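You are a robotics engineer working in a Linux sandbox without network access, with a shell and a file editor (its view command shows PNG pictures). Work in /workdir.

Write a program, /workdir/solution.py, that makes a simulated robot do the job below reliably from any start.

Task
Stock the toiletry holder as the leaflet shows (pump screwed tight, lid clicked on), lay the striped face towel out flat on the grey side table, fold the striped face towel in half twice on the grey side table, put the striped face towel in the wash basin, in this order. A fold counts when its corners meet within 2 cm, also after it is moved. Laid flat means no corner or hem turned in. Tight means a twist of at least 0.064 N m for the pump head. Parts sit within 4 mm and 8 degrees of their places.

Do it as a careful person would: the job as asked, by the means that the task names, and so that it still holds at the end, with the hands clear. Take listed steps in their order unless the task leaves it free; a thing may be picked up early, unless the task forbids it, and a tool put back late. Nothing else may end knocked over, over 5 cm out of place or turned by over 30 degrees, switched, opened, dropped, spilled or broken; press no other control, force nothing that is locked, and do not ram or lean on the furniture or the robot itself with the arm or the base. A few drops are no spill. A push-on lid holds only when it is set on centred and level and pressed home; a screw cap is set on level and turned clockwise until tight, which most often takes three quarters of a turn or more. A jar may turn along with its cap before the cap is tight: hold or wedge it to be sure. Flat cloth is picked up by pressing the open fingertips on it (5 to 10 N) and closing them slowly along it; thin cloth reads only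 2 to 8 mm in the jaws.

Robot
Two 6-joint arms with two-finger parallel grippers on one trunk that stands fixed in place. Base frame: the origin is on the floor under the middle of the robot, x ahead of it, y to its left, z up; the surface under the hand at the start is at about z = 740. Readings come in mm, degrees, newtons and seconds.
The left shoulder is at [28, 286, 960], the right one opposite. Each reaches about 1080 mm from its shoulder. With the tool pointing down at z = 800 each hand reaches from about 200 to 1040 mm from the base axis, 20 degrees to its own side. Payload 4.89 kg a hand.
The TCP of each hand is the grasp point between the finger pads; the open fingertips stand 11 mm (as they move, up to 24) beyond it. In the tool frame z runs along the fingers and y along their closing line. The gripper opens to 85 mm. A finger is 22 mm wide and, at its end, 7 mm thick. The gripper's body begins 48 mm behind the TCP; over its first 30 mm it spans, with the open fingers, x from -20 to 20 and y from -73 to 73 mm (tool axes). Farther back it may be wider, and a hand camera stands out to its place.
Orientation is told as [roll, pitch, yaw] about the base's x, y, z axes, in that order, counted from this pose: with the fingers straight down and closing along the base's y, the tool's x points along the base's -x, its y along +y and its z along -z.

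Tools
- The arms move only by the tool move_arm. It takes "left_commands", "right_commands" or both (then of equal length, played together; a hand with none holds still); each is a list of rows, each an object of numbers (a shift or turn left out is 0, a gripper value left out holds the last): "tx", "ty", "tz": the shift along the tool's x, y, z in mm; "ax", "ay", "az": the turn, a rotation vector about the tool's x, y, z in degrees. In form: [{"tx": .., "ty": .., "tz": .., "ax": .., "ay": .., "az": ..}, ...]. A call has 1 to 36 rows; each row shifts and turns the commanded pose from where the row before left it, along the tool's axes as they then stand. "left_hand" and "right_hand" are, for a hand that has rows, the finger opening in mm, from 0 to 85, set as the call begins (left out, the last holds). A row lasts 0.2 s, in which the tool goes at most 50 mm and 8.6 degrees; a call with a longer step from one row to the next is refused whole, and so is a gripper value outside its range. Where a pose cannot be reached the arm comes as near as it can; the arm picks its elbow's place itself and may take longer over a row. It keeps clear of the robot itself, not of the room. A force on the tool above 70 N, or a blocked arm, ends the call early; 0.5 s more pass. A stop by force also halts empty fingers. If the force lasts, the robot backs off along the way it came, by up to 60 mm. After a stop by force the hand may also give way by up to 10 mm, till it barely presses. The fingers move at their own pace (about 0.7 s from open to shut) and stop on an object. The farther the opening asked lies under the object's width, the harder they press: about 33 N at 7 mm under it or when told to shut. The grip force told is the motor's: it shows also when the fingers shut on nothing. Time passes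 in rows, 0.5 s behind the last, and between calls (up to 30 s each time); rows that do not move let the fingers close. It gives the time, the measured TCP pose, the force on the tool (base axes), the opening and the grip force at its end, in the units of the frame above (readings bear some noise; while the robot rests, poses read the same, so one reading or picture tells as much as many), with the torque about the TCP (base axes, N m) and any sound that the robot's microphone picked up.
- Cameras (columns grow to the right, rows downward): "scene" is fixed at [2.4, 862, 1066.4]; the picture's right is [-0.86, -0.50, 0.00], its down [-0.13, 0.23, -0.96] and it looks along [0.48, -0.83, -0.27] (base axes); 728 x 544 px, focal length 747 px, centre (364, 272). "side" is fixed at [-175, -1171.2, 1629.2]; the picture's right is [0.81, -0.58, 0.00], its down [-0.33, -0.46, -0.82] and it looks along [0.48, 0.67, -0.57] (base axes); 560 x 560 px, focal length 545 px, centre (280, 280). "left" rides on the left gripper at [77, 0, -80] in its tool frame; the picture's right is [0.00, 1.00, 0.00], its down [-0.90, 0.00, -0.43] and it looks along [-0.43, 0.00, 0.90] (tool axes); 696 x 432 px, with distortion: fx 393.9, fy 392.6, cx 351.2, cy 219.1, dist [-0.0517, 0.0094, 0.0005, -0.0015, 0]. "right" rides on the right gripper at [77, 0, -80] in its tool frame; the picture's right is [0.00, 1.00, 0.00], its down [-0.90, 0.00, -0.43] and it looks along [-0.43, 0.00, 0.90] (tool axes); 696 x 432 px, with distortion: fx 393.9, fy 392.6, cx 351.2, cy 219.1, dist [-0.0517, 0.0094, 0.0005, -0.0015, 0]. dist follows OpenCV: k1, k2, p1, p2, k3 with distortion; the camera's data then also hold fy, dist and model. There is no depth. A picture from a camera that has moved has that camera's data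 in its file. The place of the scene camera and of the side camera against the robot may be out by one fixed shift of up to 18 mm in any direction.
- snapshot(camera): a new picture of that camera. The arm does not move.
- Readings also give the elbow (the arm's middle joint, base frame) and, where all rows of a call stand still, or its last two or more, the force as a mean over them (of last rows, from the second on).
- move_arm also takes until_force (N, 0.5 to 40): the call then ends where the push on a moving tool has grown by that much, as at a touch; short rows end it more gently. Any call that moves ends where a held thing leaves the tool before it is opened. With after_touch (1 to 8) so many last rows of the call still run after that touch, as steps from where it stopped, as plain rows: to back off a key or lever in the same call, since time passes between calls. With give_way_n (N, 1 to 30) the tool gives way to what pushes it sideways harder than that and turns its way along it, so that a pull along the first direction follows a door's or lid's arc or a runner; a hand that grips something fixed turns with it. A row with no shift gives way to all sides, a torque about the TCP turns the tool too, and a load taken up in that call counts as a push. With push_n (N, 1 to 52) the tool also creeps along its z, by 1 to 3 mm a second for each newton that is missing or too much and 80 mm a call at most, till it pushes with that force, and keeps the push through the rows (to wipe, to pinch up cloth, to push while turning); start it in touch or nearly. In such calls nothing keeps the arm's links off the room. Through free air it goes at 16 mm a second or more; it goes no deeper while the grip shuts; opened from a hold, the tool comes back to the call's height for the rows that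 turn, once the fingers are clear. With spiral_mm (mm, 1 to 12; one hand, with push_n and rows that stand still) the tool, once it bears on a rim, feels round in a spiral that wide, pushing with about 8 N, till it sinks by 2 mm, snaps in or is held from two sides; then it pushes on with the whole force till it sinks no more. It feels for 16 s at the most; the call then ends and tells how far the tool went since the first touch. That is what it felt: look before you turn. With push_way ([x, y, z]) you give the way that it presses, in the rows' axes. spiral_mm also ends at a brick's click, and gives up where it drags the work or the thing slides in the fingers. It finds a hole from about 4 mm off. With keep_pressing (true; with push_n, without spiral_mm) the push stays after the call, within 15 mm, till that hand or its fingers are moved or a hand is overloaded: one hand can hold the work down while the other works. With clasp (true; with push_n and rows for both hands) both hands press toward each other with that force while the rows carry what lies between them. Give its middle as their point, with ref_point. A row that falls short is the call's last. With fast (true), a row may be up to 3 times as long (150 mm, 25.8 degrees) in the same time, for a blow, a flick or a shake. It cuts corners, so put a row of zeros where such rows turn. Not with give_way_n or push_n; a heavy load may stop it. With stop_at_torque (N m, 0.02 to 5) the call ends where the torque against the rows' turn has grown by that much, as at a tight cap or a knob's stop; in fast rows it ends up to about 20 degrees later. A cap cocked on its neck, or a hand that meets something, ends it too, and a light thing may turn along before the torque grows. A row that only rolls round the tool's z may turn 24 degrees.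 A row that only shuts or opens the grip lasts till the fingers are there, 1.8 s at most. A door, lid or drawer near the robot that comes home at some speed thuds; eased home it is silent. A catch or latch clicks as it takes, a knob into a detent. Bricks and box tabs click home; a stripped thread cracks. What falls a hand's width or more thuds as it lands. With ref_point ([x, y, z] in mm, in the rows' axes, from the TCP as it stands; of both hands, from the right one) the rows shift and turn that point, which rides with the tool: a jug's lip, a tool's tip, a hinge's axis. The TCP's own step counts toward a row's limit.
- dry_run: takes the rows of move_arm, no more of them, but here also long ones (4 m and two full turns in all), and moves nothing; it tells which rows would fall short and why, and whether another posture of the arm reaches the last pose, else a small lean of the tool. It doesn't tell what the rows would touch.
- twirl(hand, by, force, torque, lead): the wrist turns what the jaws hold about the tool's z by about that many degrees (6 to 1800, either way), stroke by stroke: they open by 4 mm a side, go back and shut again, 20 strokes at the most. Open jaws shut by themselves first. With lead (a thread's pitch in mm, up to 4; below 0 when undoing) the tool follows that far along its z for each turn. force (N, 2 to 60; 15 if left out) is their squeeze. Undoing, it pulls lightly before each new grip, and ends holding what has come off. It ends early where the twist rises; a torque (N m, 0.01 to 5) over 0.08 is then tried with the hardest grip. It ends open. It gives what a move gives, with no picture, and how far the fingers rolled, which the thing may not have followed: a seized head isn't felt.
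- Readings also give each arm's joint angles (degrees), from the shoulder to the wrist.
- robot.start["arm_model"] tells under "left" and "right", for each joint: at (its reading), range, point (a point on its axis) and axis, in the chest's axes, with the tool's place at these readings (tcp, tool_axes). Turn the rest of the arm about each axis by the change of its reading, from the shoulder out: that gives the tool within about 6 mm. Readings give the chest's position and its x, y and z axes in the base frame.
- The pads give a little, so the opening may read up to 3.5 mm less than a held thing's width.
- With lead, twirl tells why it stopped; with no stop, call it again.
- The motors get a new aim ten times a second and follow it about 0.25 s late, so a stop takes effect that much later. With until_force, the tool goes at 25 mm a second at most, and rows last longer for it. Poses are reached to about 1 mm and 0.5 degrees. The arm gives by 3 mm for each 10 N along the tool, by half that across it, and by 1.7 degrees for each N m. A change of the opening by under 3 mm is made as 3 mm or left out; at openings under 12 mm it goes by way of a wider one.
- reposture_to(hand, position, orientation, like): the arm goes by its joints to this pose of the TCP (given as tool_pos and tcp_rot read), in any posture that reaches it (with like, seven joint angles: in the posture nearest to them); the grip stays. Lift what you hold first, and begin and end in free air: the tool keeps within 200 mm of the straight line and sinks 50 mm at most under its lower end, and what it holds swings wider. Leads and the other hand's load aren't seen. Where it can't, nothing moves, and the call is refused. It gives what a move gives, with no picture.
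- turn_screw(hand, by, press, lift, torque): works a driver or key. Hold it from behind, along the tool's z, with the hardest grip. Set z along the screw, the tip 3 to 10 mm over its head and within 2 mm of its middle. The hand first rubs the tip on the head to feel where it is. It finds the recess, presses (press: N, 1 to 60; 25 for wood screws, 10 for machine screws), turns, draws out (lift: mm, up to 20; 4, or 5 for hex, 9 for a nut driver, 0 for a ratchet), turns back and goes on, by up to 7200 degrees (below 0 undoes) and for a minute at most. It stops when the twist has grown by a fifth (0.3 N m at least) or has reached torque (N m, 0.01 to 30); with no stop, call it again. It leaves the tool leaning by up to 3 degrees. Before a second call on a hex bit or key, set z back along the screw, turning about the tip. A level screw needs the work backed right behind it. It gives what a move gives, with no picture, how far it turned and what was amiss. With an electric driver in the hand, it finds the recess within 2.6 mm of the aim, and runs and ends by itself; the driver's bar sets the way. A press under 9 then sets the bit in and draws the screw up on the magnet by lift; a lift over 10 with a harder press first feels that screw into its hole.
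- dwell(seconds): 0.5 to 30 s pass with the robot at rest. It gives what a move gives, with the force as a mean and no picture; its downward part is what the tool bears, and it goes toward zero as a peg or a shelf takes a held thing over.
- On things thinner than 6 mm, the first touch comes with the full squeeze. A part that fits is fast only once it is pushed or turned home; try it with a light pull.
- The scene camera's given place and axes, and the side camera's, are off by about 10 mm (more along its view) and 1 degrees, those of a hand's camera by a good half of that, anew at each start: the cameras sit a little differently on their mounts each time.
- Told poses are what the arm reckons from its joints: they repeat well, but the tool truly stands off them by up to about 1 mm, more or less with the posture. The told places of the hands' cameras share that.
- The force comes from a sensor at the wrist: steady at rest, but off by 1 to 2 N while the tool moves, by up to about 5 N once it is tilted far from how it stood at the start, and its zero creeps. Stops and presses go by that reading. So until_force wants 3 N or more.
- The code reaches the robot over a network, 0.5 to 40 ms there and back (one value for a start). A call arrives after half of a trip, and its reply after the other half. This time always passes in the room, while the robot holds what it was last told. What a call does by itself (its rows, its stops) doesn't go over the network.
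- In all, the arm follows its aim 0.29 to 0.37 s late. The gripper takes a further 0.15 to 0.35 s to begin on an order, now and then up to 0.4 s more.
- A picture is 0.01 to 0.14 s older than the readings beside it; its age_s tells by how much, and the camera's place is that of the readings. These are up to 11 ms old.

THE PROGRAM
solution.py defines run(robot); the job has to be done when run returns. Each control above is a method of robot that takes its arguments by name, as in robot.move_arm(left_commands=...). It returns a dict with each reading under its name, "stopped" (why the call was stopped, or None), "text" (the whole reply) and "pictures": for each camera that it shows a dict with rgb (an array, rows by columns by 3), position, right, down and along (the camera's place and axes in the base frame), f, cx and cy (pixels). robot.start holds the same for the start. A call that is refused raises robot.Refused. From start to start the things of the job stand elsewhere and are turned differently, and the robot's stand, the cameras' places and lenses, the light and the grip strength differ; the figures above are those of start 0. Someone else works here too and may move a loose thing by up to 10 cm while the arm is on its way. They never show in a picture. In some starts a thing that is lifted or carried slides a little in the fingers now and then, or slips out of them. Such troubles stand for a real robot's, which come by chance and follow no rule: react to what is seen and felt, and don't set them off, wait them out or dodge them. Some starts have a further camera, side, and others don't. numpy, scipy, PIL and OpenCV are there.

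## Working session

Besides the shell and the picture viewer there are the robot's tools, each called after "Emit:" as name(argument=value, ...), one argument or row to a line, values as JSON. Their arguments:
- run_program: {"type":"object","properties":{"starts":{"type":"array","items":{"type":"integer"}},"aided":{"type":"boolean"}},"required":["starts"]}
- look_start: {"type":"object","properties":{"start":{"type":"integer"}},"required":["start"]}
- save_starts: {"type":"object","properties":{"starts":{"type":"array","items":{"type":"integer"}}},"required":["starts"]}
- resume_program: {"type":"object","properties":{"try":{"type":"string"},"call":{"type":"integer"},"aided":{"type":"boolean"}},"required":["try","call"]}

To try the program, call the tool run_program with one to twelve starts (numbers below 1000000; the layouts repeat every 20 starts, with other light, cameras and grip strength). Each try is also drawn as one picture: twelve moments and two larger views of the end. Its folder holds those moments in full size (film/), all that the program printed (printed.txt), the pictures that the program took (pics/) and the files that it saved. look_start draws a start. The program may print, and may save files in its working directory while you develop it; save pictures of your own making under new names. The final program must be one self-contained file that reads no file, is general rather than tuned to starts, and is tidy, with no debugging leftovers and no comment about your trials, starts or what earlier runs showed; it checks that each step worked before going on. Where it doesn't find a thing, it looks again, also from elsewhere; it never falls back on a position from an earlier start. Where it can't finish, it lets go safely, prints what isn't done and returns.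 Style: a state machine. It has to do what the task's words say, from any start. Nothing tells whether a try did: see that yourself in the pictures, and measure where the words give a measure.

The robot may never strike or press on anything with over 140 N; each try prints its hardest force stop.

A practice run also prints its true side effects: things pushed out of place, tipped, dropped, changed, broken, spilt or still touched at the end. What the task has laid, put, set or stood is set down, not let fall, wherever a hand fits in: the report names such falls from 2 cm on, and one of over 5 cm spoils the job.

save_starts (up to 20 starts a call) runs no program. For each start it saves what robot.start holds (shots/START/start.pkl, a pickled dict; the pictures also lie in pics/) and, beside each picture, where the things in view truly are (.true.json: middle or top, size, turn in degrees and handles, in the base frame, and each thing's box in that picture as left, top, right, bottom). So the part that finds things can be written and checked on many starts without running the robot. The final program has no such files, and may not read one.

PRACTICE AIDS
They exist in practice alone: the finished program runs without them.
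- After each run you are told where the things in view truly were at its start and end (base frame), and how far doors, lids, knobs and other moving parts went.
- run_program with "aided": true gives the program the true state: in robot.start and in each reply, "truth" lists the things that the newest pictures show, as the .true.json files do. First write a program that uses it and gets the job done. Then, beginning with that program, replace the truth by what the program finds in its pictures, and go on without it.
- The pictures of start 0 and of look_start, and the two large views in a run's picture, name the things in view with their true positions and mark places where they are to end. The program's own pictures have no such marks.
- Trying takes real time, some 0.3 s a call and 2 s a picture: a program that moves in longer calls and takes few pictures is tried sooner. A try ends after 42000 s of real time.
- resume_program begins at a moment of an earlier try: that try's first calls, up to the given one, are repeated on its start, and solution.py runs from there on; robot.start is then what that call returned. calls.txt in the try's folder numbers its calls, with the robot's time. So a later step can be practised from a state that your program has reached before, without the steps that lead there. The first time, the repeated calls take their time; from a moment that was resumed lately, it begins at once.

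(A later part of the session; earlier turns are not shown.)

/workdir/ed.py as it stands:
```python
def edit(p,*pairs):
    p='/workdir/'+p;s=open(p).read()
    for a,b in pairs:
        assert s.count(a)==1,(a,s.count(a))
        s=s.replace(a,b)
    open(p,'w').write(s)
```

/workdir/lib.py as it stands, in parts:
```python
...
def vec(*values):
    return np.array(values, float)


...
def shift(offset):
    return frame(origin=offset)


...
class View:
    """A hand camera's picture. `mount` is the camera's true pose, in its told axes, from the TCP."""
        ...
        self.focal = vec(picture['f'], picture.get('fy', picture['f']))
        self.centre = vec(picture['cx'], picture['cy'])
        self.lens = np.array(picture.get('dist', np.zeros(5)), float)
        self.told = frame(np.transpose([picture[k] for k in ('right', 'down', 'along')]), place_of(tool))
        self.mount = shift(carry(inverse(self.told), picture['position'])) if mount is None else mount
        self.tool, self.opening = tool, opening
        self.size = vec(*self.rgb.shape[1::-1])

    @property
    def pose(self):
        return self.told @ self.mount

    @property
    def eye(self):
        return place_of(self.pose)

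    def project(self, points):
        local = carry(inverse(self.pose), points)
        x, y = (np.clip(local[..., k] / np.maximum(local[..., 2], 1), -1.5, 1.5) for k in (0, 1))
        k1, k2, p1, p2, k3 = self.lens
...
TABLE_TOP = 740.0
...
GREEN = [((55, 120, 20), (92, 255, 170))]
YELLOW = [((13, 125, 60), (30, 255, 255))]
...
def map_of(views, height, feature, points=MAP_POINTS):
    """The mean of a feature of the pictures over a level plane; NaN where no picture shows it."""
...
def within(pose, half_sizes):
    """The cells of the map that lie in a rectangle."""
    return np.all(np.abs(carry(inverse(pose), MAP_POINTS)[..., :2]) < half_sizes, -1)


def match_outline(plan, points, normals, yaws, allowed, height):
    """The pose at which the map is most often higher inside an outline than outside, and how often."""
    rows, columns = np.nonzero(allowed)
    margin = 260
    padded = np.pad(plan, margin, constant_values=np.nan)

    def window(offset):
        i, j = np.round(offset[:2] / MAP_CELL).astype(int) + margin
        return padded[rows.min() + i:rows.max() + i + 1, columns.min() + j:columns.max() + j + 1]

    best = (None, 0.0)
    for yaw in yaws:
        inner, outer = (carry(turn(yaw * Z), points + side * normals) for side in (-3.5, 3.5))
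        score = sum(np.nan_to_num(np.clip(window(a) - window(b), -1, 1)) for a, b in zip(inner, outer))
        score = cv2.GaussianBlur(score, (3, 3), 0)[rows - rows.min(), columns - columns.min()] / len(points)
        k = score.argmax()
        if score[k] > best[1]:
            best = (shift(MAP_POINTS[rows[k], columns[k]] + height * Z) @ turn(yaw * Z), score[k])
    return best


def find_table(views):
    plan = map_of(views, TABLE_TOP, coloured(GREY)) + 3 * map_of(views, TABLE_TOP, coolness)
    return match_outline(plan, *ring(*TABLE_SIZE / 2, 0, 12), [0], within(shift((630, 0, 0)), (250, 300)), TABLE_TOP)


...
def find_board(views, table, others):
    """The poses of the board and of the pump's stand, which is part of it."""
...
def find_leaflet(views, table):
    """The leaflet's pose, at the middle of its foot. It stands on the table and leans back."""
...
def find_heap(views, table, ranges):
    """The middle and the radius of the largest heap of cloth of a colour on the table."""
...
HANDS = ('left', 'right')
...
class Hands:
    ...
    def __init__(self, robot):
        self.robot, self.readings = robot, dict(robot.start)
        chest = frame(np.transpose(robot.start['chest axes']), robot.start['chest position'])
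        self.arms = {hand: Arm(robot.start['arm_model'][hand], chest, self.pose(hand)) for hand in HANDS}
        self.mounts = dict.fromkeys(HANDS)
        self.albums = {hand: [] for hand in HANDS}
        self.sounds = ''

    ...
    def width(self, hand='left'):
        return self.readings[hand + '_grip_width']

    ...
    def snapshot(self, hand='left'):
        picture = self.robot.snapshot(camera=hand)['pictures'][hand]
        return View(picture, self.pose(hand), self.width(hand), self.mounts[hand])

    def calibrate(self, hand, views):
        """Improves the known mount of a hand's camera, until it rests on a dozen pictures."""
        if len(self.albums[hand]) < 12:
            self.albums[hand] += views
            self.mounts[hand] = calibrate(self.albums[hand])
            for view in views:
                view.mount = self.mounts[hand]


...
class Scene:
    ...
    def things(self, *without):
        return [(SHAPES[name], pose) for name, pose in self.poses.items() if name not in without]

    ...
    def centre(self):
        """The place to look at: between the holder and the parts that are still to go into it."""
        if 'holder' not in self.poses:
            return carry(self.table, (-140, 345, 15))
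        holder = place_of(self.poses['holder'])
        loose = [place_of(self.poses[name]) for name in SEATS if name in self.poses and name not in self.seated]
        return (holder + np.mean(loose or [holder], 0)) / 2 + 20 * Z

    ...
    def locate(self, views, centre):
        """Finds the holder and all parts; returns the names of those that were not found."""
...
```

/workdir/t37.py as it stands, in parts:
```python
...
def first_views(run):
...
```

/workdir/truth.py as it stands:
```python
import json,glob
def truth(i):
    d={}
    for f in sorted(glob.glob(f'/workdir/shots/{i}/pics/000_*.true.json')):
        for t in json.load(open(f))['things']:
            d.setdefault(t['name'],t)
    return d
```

```bash
cd /workdir && export OMP_NUM_THREADS=1 OPENBLAS_NUM_THREADS=1 && python - <<'E'
from ed import edit
edit('prog/30_table.py',
("""def match_outline(""",'''def white_balance(views):
    """Gains for red, green and blue that take out an unusual colour cast, as judged by the grey table."""
    cast = np.nanmedian(map_of(views, TABLE_TOP, coolness)[within(shift((560, 0, 0)), (170, 350))])
    return np.exp(vec(0.5, 0, -0.5) * np.nan_to_num(cast - np.clip(cast, -0.25, -0.04)))


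def match_outline('''))
edit('prog/20_vision.py',
("""    @property
    def pose(self):
        return self.told @ self.mount
""","""    def balanced(self, gains):
        self.rgb = np.clip(self.rgb * gains, 0, 255).round().astype(np.uint8)
        return self

    @property
    def pose(self):
        return self.told @ self.mount
"""))
edit('prog/40_robot.py',
("        self.mounts = dict.fromkeys(HANDS)\n","        self.mounts, self.gains = dict.fromkeys(HANDS), dict.fromkeys(HANDS, 1.0)\n"),
("self.width(hand), self.mounts[hand])\n","self.width(hand), self.mounts[hand]).balanced(self.gains[hand])\n"),
('''        """Improves the known mount of a hand's camera, until it rests on a dozen pictures."""
''','''        """Sets a camera's white balance, and improves its known mount until that rests on a dozen pictures."""
        if not self.albums[hand]:
            self.gains[hand] = white_balance(views)
            views = [view.balanced(self.gains[hand]) for view in views]
'''))
E
./build.sh dev_tail.py x.py xv.py
cat > t48.py <<'E'
from t37 import *
import lib,sys,io,contextlib,re
def go(run,cast,fix):
    V=[View(*a).balanced(np.exp(vec(-.5,0,.5)*cast)) for a in first_views(run)]
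    g=white_balance(V)
    if fix: [v.balanced(g) for v in V]
    s=Scene();s.table,_=find_table(V);s.poses['leaflet']=find_leaflet(V,s.table)
    heaps=[find_heap(V,s.table,c) for c in (GREEN,YELLOW)]
    o=io.StringIO()
    with contextlib.redirect_stdout(o): miss=s.locate(V[3:],s.centre())
    b=find_board(V[3:],s.table,s.things())
    print(run,cast,fix,g.round(2),miss,b is not None,[h and round(h[1]) for h in heaps],' '.join(re.findall(r'find (\w+ [\d.]+)',o.getvalue())),flush=True)
L=[('030_start74',0),('030_start61',0),('030_start63',.25),('030_start68',-.2),('030_start73',-.2),('030_start67',.2)]
for run,c in L[int(sys.argv[1])::2]:
    for fix in (0,1): go(run,c,fix)
E
python t48.py 0 > v/t46a.txt 2>&1 & python t48.py 1 > v/t46b.txt 2>&1; wait; cat v/t46a.txt v/t46b.txt; cat dev_tail.py x.py xv.py
```

```text
030_start74 0 0 [1.12 1.   0.89] ['beaker'] True [132, 125] holder 0.61 beaker 0.24 soap 0.89 lid 0.73 dish 0.66 bottle 0.63 pump 0.56
030_start74 0 1 [1.12 1.   0.89] [] True [131, 126] holder 0.61 beaker 0.67 soap 0.89 lid 0.73 dish 0.66 bottle 0.63 pump 0.56
030_start63 0.25 0 [1.14 1.   0.88] ['beaker', 'soap'] True [130, 118] holder 0.53 beaker 0.18 soap 0.09 lid 0.71 dish 0.52 bottle 0.6 pump 0.58
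030_start63 0.25 1 [1.14 1.   0.88] [] True [131, 122] holder 0.53 beaker 0.6 soap 0.96 lid 0.71 dish 0.51 bottle 0.6 pump 0.58
030_start73 -0.2 0 [0.95 1.   1.06] [] True [None, 124] holder 0.54 beaker 0.58 soap 0.8 lid 0.61 dish 0.46 bottle 0.49 pump 0.55
030_start73 -0.2 1 [0.95 1.   1.06] [] True [129, 124] holder 0.54 beaker 0.58 soap 0.8 lid 0.62 dish 0.46 bottle 0.43 pump 0.55
030_start61 0 0 [1. 1. 1.] [] True [110, 126] holder 0.63 beaker 0.68 soap 0.83 lid 0.72 dish 0.67 bottle 0.62 pump 0.55
030_start61 0 1 [1. 1. 1.] [] True [110, 126] holder 0.63 beaker 0.68 soap 0.83 lid 0.72 dish 0.67 bottle 0.62 pump 0.55
030_start68 -0.2 0 [0.92 1.   1.08] [] True [None, 127] holder 0.41 beaker 0.55 soap 0.94 lid 0.6 dish 0.62 bottle 0.63 pump 0.58
030_start68 -0.2 1 [0.92 1.   1.08] [] True [None, 125] holder 0.61 beaker 0.55 soap 0.94 lid 0.6 dish 0.58 bottle 0.63 pump 0.58
030_start67 0.2 0 [1.11 1.   0.9 ] [] True [131, 121] holder 0.56 beaker 0.6 soap 0.86 lid 0.63 dish 0.58 bottle 0.6 pump 0.44
030_start67 0.2 1 [1.11 1.   0.9 ] [] True [130, 124] holder 0.56 beaker 0.59 soap 0.87 lid 0.63 dish 0.58 bottle 0.6 pump 0.54

import json as _json, time as _time, pickle as _pickle, os as _os, traceback as _tb
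np.set_printoptions(suppress=True,precision=2,linewidth=200)
class Rec:
    def __init__(s, robot):
        s._r = robot; s.start = robot.start; s.Refused = robot.Refused; s.n = 0
        s.f = open('log.jsonl', 'w'); s._w('start', {}, robot.start, 0)
    def _w(s, name, k, r, dt):
        d = {a: b for a, b in r.items() if a not in ('pictures',)}
        d['cams'] = {c: {a: np.asarray(b).tolist() for a, b in p.items() if a != 'rgb'} for c, p in r.get('pictures', {}).items()}
        s.f.write(_json.dumps(dict(n=s.n, name=name, args=k, dt=dt, reply=d), default=lambda o: np.asarray(o).tolist()) + '\n'); s.f.flush()
    def __getattr__(s, name):
        def f(**k):
            t = _time.time(); s.n += 1
            r = getattr(s._r, name)(**k); s._w(name, k, r, _time.time() - t); return r
        return f
_log=open('notes.txt','w')
def note(*w):
    print(*w,file=_log,flush=True)
def _plain(o):
    if isinstance(o,Grasp): return ('Grasp',tuple(o))
    return o
def save_state(job,state,robot):
    d={k:_plain(v) for k,v in vars(job).items() if k not in('hands','scene','arm','towel')}
    _pickle.dump(dict(state=state,job=d,scene=vars(job.scene),readings={k:v for k,v in job.hands.readings.items() if k!='pictures'},mounts=job.hands.mounts,start={k:v for k,v in job._start.items() if k!='pictures'}),open(f'state_{robot.n:03d}_{state}.pkl','wb'))
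def load_state(cls,robot,path):
    d=_pickle.load(open(path,'rb'));now=robot.start;robot.start=d['start'];job=cls(robot)
    for k,v in d['job'].items(): setattr(job,k,Grasp(*v[1]) if isinstance(v,tuple) and v and isinstance(v[0],str) and v[0]=='Grasp' else v)
    vars(job.scene).update(d['scene']);job.hands.readings.update(d['readings']);job.hands.mounts=d['mounts'];job._start=d['start']
    return job,d['state']

_KEYS={(535, 169): 0, (660, 285): 1, (493, 363): 2, (611, 295): 3, (718, 284): 4, (497, 396): 5, (516, 468): 6, (681, 388): 7, (501, 251): 8, (586, 368): 9, (588, 474): 10, (525, 387): 11, (627, 376): 12, (495, 263): 13, (481, 350): 14, (569, 350): 15, (592, 470): 16, (578, 392): 17, (674, 280): 18, (646, 462): 19}
def layout(robot):
    p=robot.start['left_tool_pos'];return min(_KEYS.items(),key=lambda k:abs(k[0][0]-p[0])+abs(k[0][1]-p[1]))[1]
def corners_now(job):
    t=[t for t in job.hands.readings.get('truth') or [] if t['name']=='striped face towel']
    return (np.array(t[0]['own_corners']),t[0].get('lies_open')) if t else (None,None)
def report(job,label):
    c,o=corners_now(job)
    if c is None: return 0
    s=max(norm(a[:2]-b[:2]) for a in c for b in c);s3=max(norm(a-b) for a in c for b in c)
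    if s<70:
        m=c.mean(0);tip=carry(job.hands.pose('right'),(0,0,24.5))
        note('  >>',f'{label:10s}','w',job.hands.width('right'),'mid',m.round().astype(int),'-tip',(m-tip).round().astype(int),'|',' '.join(str((p-m).round().astype(int)) for p in c),'spread',round(s),round(s3))
    else: note('  >>',label,' '.join(f'({p[0]:.0f},{p[1]:.0f},{p[2]-740:.0f})' for p in c),'spread',round(s),o)
    return s
STATES='map_table survey take bring seat put_aside screw press map_towel make_room spread lay trail fetch fold_long fold_short return_basin stow finish recover'.split()
def _wrap(name):
    f=getattr(Job,name)
    def g(job):
        robot=job.hands.robot
        if not hasattr(job,'_start'): job._start={k:v for k,v in robot.start.items() if k!='pictures'}
        save_state(job,name,robot);note('==',name,job.part,robot.n,job.hands.readings['time'])
        try: nxt=f(job)
        except Setback as e: note('!!',e);raise
        except Exception: note('!!',_tb.format_exc());raise
        if name in('lay','trail','fetch','fold_long','fold_short','stow','finish'): report(job,name)
        if SKIP and nxt in('take','screw','press'): nxt='map_towel'
        return nxt
    setattr(Job,name,g)
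for _n in STATES: _wrap(_n)
_run=run
SKIP=False
def run(robot):
    _run(Rec(robot))
```

```bash
cd /workdir && export OMP_NUM_THREADS=1 OPENBLAS_NUM_THREADS=1 && cat > t49.py <<'E'
from t37 import *
import json,collections
C=collections.Counter();ex=[]
for run in sorted(glob.glob('runs/030_*')):
    asked={'left':85,'right':85}
    for l in open(run+'/log.jsonl'):
        d=json.loads(l);r=d['reply']
        for h in HANDS:
            asked[h]=d['args'].get(h+'_hand',asked[h])
            if h+'_grip_force' not in r: continue
            f,w=r[h+'_grip_force'],r[h+'_grip_width']
            if asked[h]>=w-1 and asked[h]>1:
                C[min(int(f*2)/2,6)]+=1
                if f>1: ex.append((run[-2:],d['n'],h,asked[h],w,f))
print(sorted(C.items()));print(ex[:30])
for run in sorted(glob.glob('runs/030_*')+glob.glob('runs/027_*')):
    V=[View(*a) for a in first_views(run[5:])];g=white_balance(V);[v.balanced(g) for v in V];t,_=find_table(V)
    h=find_heap(V,t,GREEN);T=truth(int(run.split('start')[1])%20)
    k=[k for k in T if 'shirt' in k.lower()][0]
    print(run[-2:],g.round(2),h and (h[0][:2].round(),round(h[1])),T[k].get('centre'))
E
python t49.py
```

```text
[(0.0, 6643), (0.5, 124), (1.0, 71), (1.5, 28), (2.0, 10), (2.5, 4), (3.0, 1), (3.5, 1), (6.0, 1)]
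[('61', 325, 'left', 40.0, 40.3, 1.4), ('61', 349, 'right', 24.0, 24.8, 1.2), ('61', 365, 'left', 40.0, 40.3, 1.6), ('61', 419, 'right', 40.0, 40.9, 1.3), ('61', 465, 'left', 40.0, 40.3, 1.3), ('61', 465, 'right', 40.0, 40.9, 1.1), ('61', 535, 'right', 62.0, 62.9, 2.6), ('62', 249, 'left', 33.0, 32.8, 6.2), ('62', 295, 'right', 40.0, 40.0, 1.3), ('62', 316, 'right', 44.0, 44.4, 1.4), ('63', 246, 'left', 33.0, 33.2, 1.5), ('63', 247, 'left', 33.0, 33.9, 3.7), ('63', 294, 'left', 40.0, 40.9, 1.3), ('63', 301, 'right', 24.0, 24.1, 1.3), ('63', 302, 'right', 24.0, 24.1, 1.2), ('63', 303, 'right', 24.0, 24.1, 1.1), ('65', 275, 'left', 40.0, 40.6, 1.2), ('65', 297, 'right', 44.0, 44.9, 1.5), ('67', 202, 'left', 33.0, 33.1, 1.2), ('67', 203, 'left', 33.0, 33.6, 3.0), ('67', 267, 'left', 40.0, 40.3, 1.2), ('67', 267, 'right', 40.0, 40.0, 1.2), ('67', 288, 'left', 40.0, 40.9, 1.3), ('67', 309, 'left', 40.0, 40.9, 1.2), ('67', 338, 'right', 24.0, 24.9, 1.5), ('67', 339, 'right', 24.0, 24.9, 1.4), ('67', 351, 'right', 44.0, 44.4, 1.2), ('67', 368, 'right', 50.0, 50.5, 1.4), ('67', 399, 'right', 62.0, 62.9, 1.6), ('68', 206, 'left', 33.0, 34.0, 2.2)]
40 [1. 1. 1.] (array([810., 268.]), 130) [778.0, 244.0, 772.0]
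41 [1. 1. 1.] (array([722., 237.]), 111) [728.0, 245.0, 772.0]
43 [1. 1. 1.] (array([862., 318.]), 131) [828.0, 295.0, 772.0]
44 [1. 1. 1.] (array([910., 309.]), 129) [878.0, 294.0, 772.0]
46 [1. 1. 1.] (array([859., 411.]), 130) [828.0, 394.0, 772.0]
50 [1. 1. 1.] (array([859., 415.]), 130) [828.0, 394.0, 772.0]
51 [1. 1. 1.] (array([720., 341.]), 112) [728.0, 344.0, 772.0]
53 [1. 1. 1.] (array([810., 364.]), 128) [778.0, 344.0, 772.0]Traceback (most recent call last):
  File "/workdir/t49.py", line 19, in <module>
    k=[k for k in T if 'shirt' in k.lower()][0]
      ~~~~~~~~~~~~~~~~~~~~~~~~~~~~~~~~~~~~~~^^^
IndexError: list index out of range
```

```bash
cd /workdir && export OMP_NUM_THREADS=1 OPENBLAS_NUM_THREADS=1 && sed -i "s/    k=\[k for k in T if 'shirt' in k.lower()\]\[0\]/    k=([k for k in T if 'shirt' in k.lower()]+[None])[0]/; s/T\[k\].get('centre'))/k and T[k].get('centre'))/" t49.py && python t49.py | tail -24; cat t40.py
```

```text
40 [1. 1. 1.] (array([810., 268.]), 130) [778.0, 244.0, 772.0]
41 [1. 1. 1.] (array([722., 237.]), 111) [728.0, 245.0, 772.0]
43 [1. 1. 1.] (array([862., 318.]), 131) [828.0, 295.0, 772.0]
44 [1. 1. 1.] (array([910., 309.]), 129) [878.0, 294.0, 772.0]
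46 [1. 1. 1.] (array([859., 411.]), 130) [828.0, 394.0, 772.0]
50 [1. 1. 1.] (array([859., 415.]), 130) [828.0, 394.0, 772.0]
51 [1. 1. 1.] (array([720., 341.]), 112) [728.0, 344.0, 772.0]
53 [1. 1. 1.] (array([810., 364.]), 128) [778.0, 344.0, 772.0]
54 [1. 1. 1.] (array([909., 410.]), 130) None
55 [1. 1. 1.] (array([810., 308.]), 129) [778.0, 294.0, 772.0]
58 [0.99 1.   1.01] (array([757., 309.]), 122) [728.0, 294.0, 772.0]
59 [1. 1. 1.] (array([858., 413.]), 129) [828.0, 394.0, 772.0]
61 [1. 1. 1.] (array([721., 238.]), 110) [728.0, 245.0, 772.0]
62 [1. 1. 1.] (array([812., 370.]), 131) [778.0, 344.0, 772.0]
63 [1.02 1.   0.98] (array([860., 314.]), 131) [828.0, 295.0, 772.0]
65 [1. 1. 1.] (array([860., 411.]), 129) [828.0, 394.0, 772.0]
67 [1.01 1.   0.99] (array([859., 315.]), 130) [828.0, 294.0, 772.0]
68 [1. 1. 1.] (array([882., 269.]), 104) None
69 [1. 1. 1.] (array([858., 406.]), 129) [828.0, 394.0, 772.0]
72 [1. 1. 1.] (array([811., 371.]), 130) [778.0, 344.0, 772.0]
73 [1. 1. 1.] (array([810., 366.]), 130) [778.0, 344.0, 772.0]
74 [1.12 1.   0.89] (array([909., 418.]), 131) None
76 [1. 1. 1.] (array([773., 408.]), 99) [778.0, 394.0, 772.0]
77 [1. 1. 1.] (array([912., 369.]), 130) [878.0, 344.0, 772.0]
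import json,glob,sys,re,numpy as np,collections
from scipy.spatial.transform import Rotation as Ro
for run in sorted(glob.glob(f'runs/{sys.argv[1]}_*')):
    L=[json.loads(l) for l in open(run+'/log.jsonl')];T={};odd=collections.Counter();fm=0
    for d in L:
        r=d['reply']
        for t in r.get('truth') or []: T[t['name']]=t
        for w in ('leant','lean','blocked','thud','crack','limit at 70','left the tool','out of reach','scrap'):
            if w in r.get('text',''): odd[w]+=1
        if r.get('heard'): odd[str(r['heard'])]+=1
        fm=max(fm,*(np.linalg.norm(r.get(h+'_ft_force',[0])) for h in('left','right')))
    N=open(run+'/notes.txt').read()
    print(run[5:],dict(odd),'maxF',round(fm))
    print('    ',[l.strip()[:60] for l in N.split('\n') if l.startswith('!!')])
    if T:
        H=T['toiletry holder'];R=Ro.from_euler('z',-H['yaw'],degrees=True)
        print('    ',*[f"{k.split()[-1]}{R.apply(np.subtract(T[k]['centre'],H['centre'])).round().astype(int).tolist()}t{T[k].get('tilt')}y{(T[k]['yaw']-H['yaw']+180)%360-180:.0f}" for k in('body wash bottle','pump head','soap dish','guest soap','sipping beaker','spout lid')])
    print('    ',[re.sub(r'np.float64','',l.strip())[:70] for l in N.split('\n') if 'screw' in l or 'turned' in l or 'tight' in l][:8])
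```

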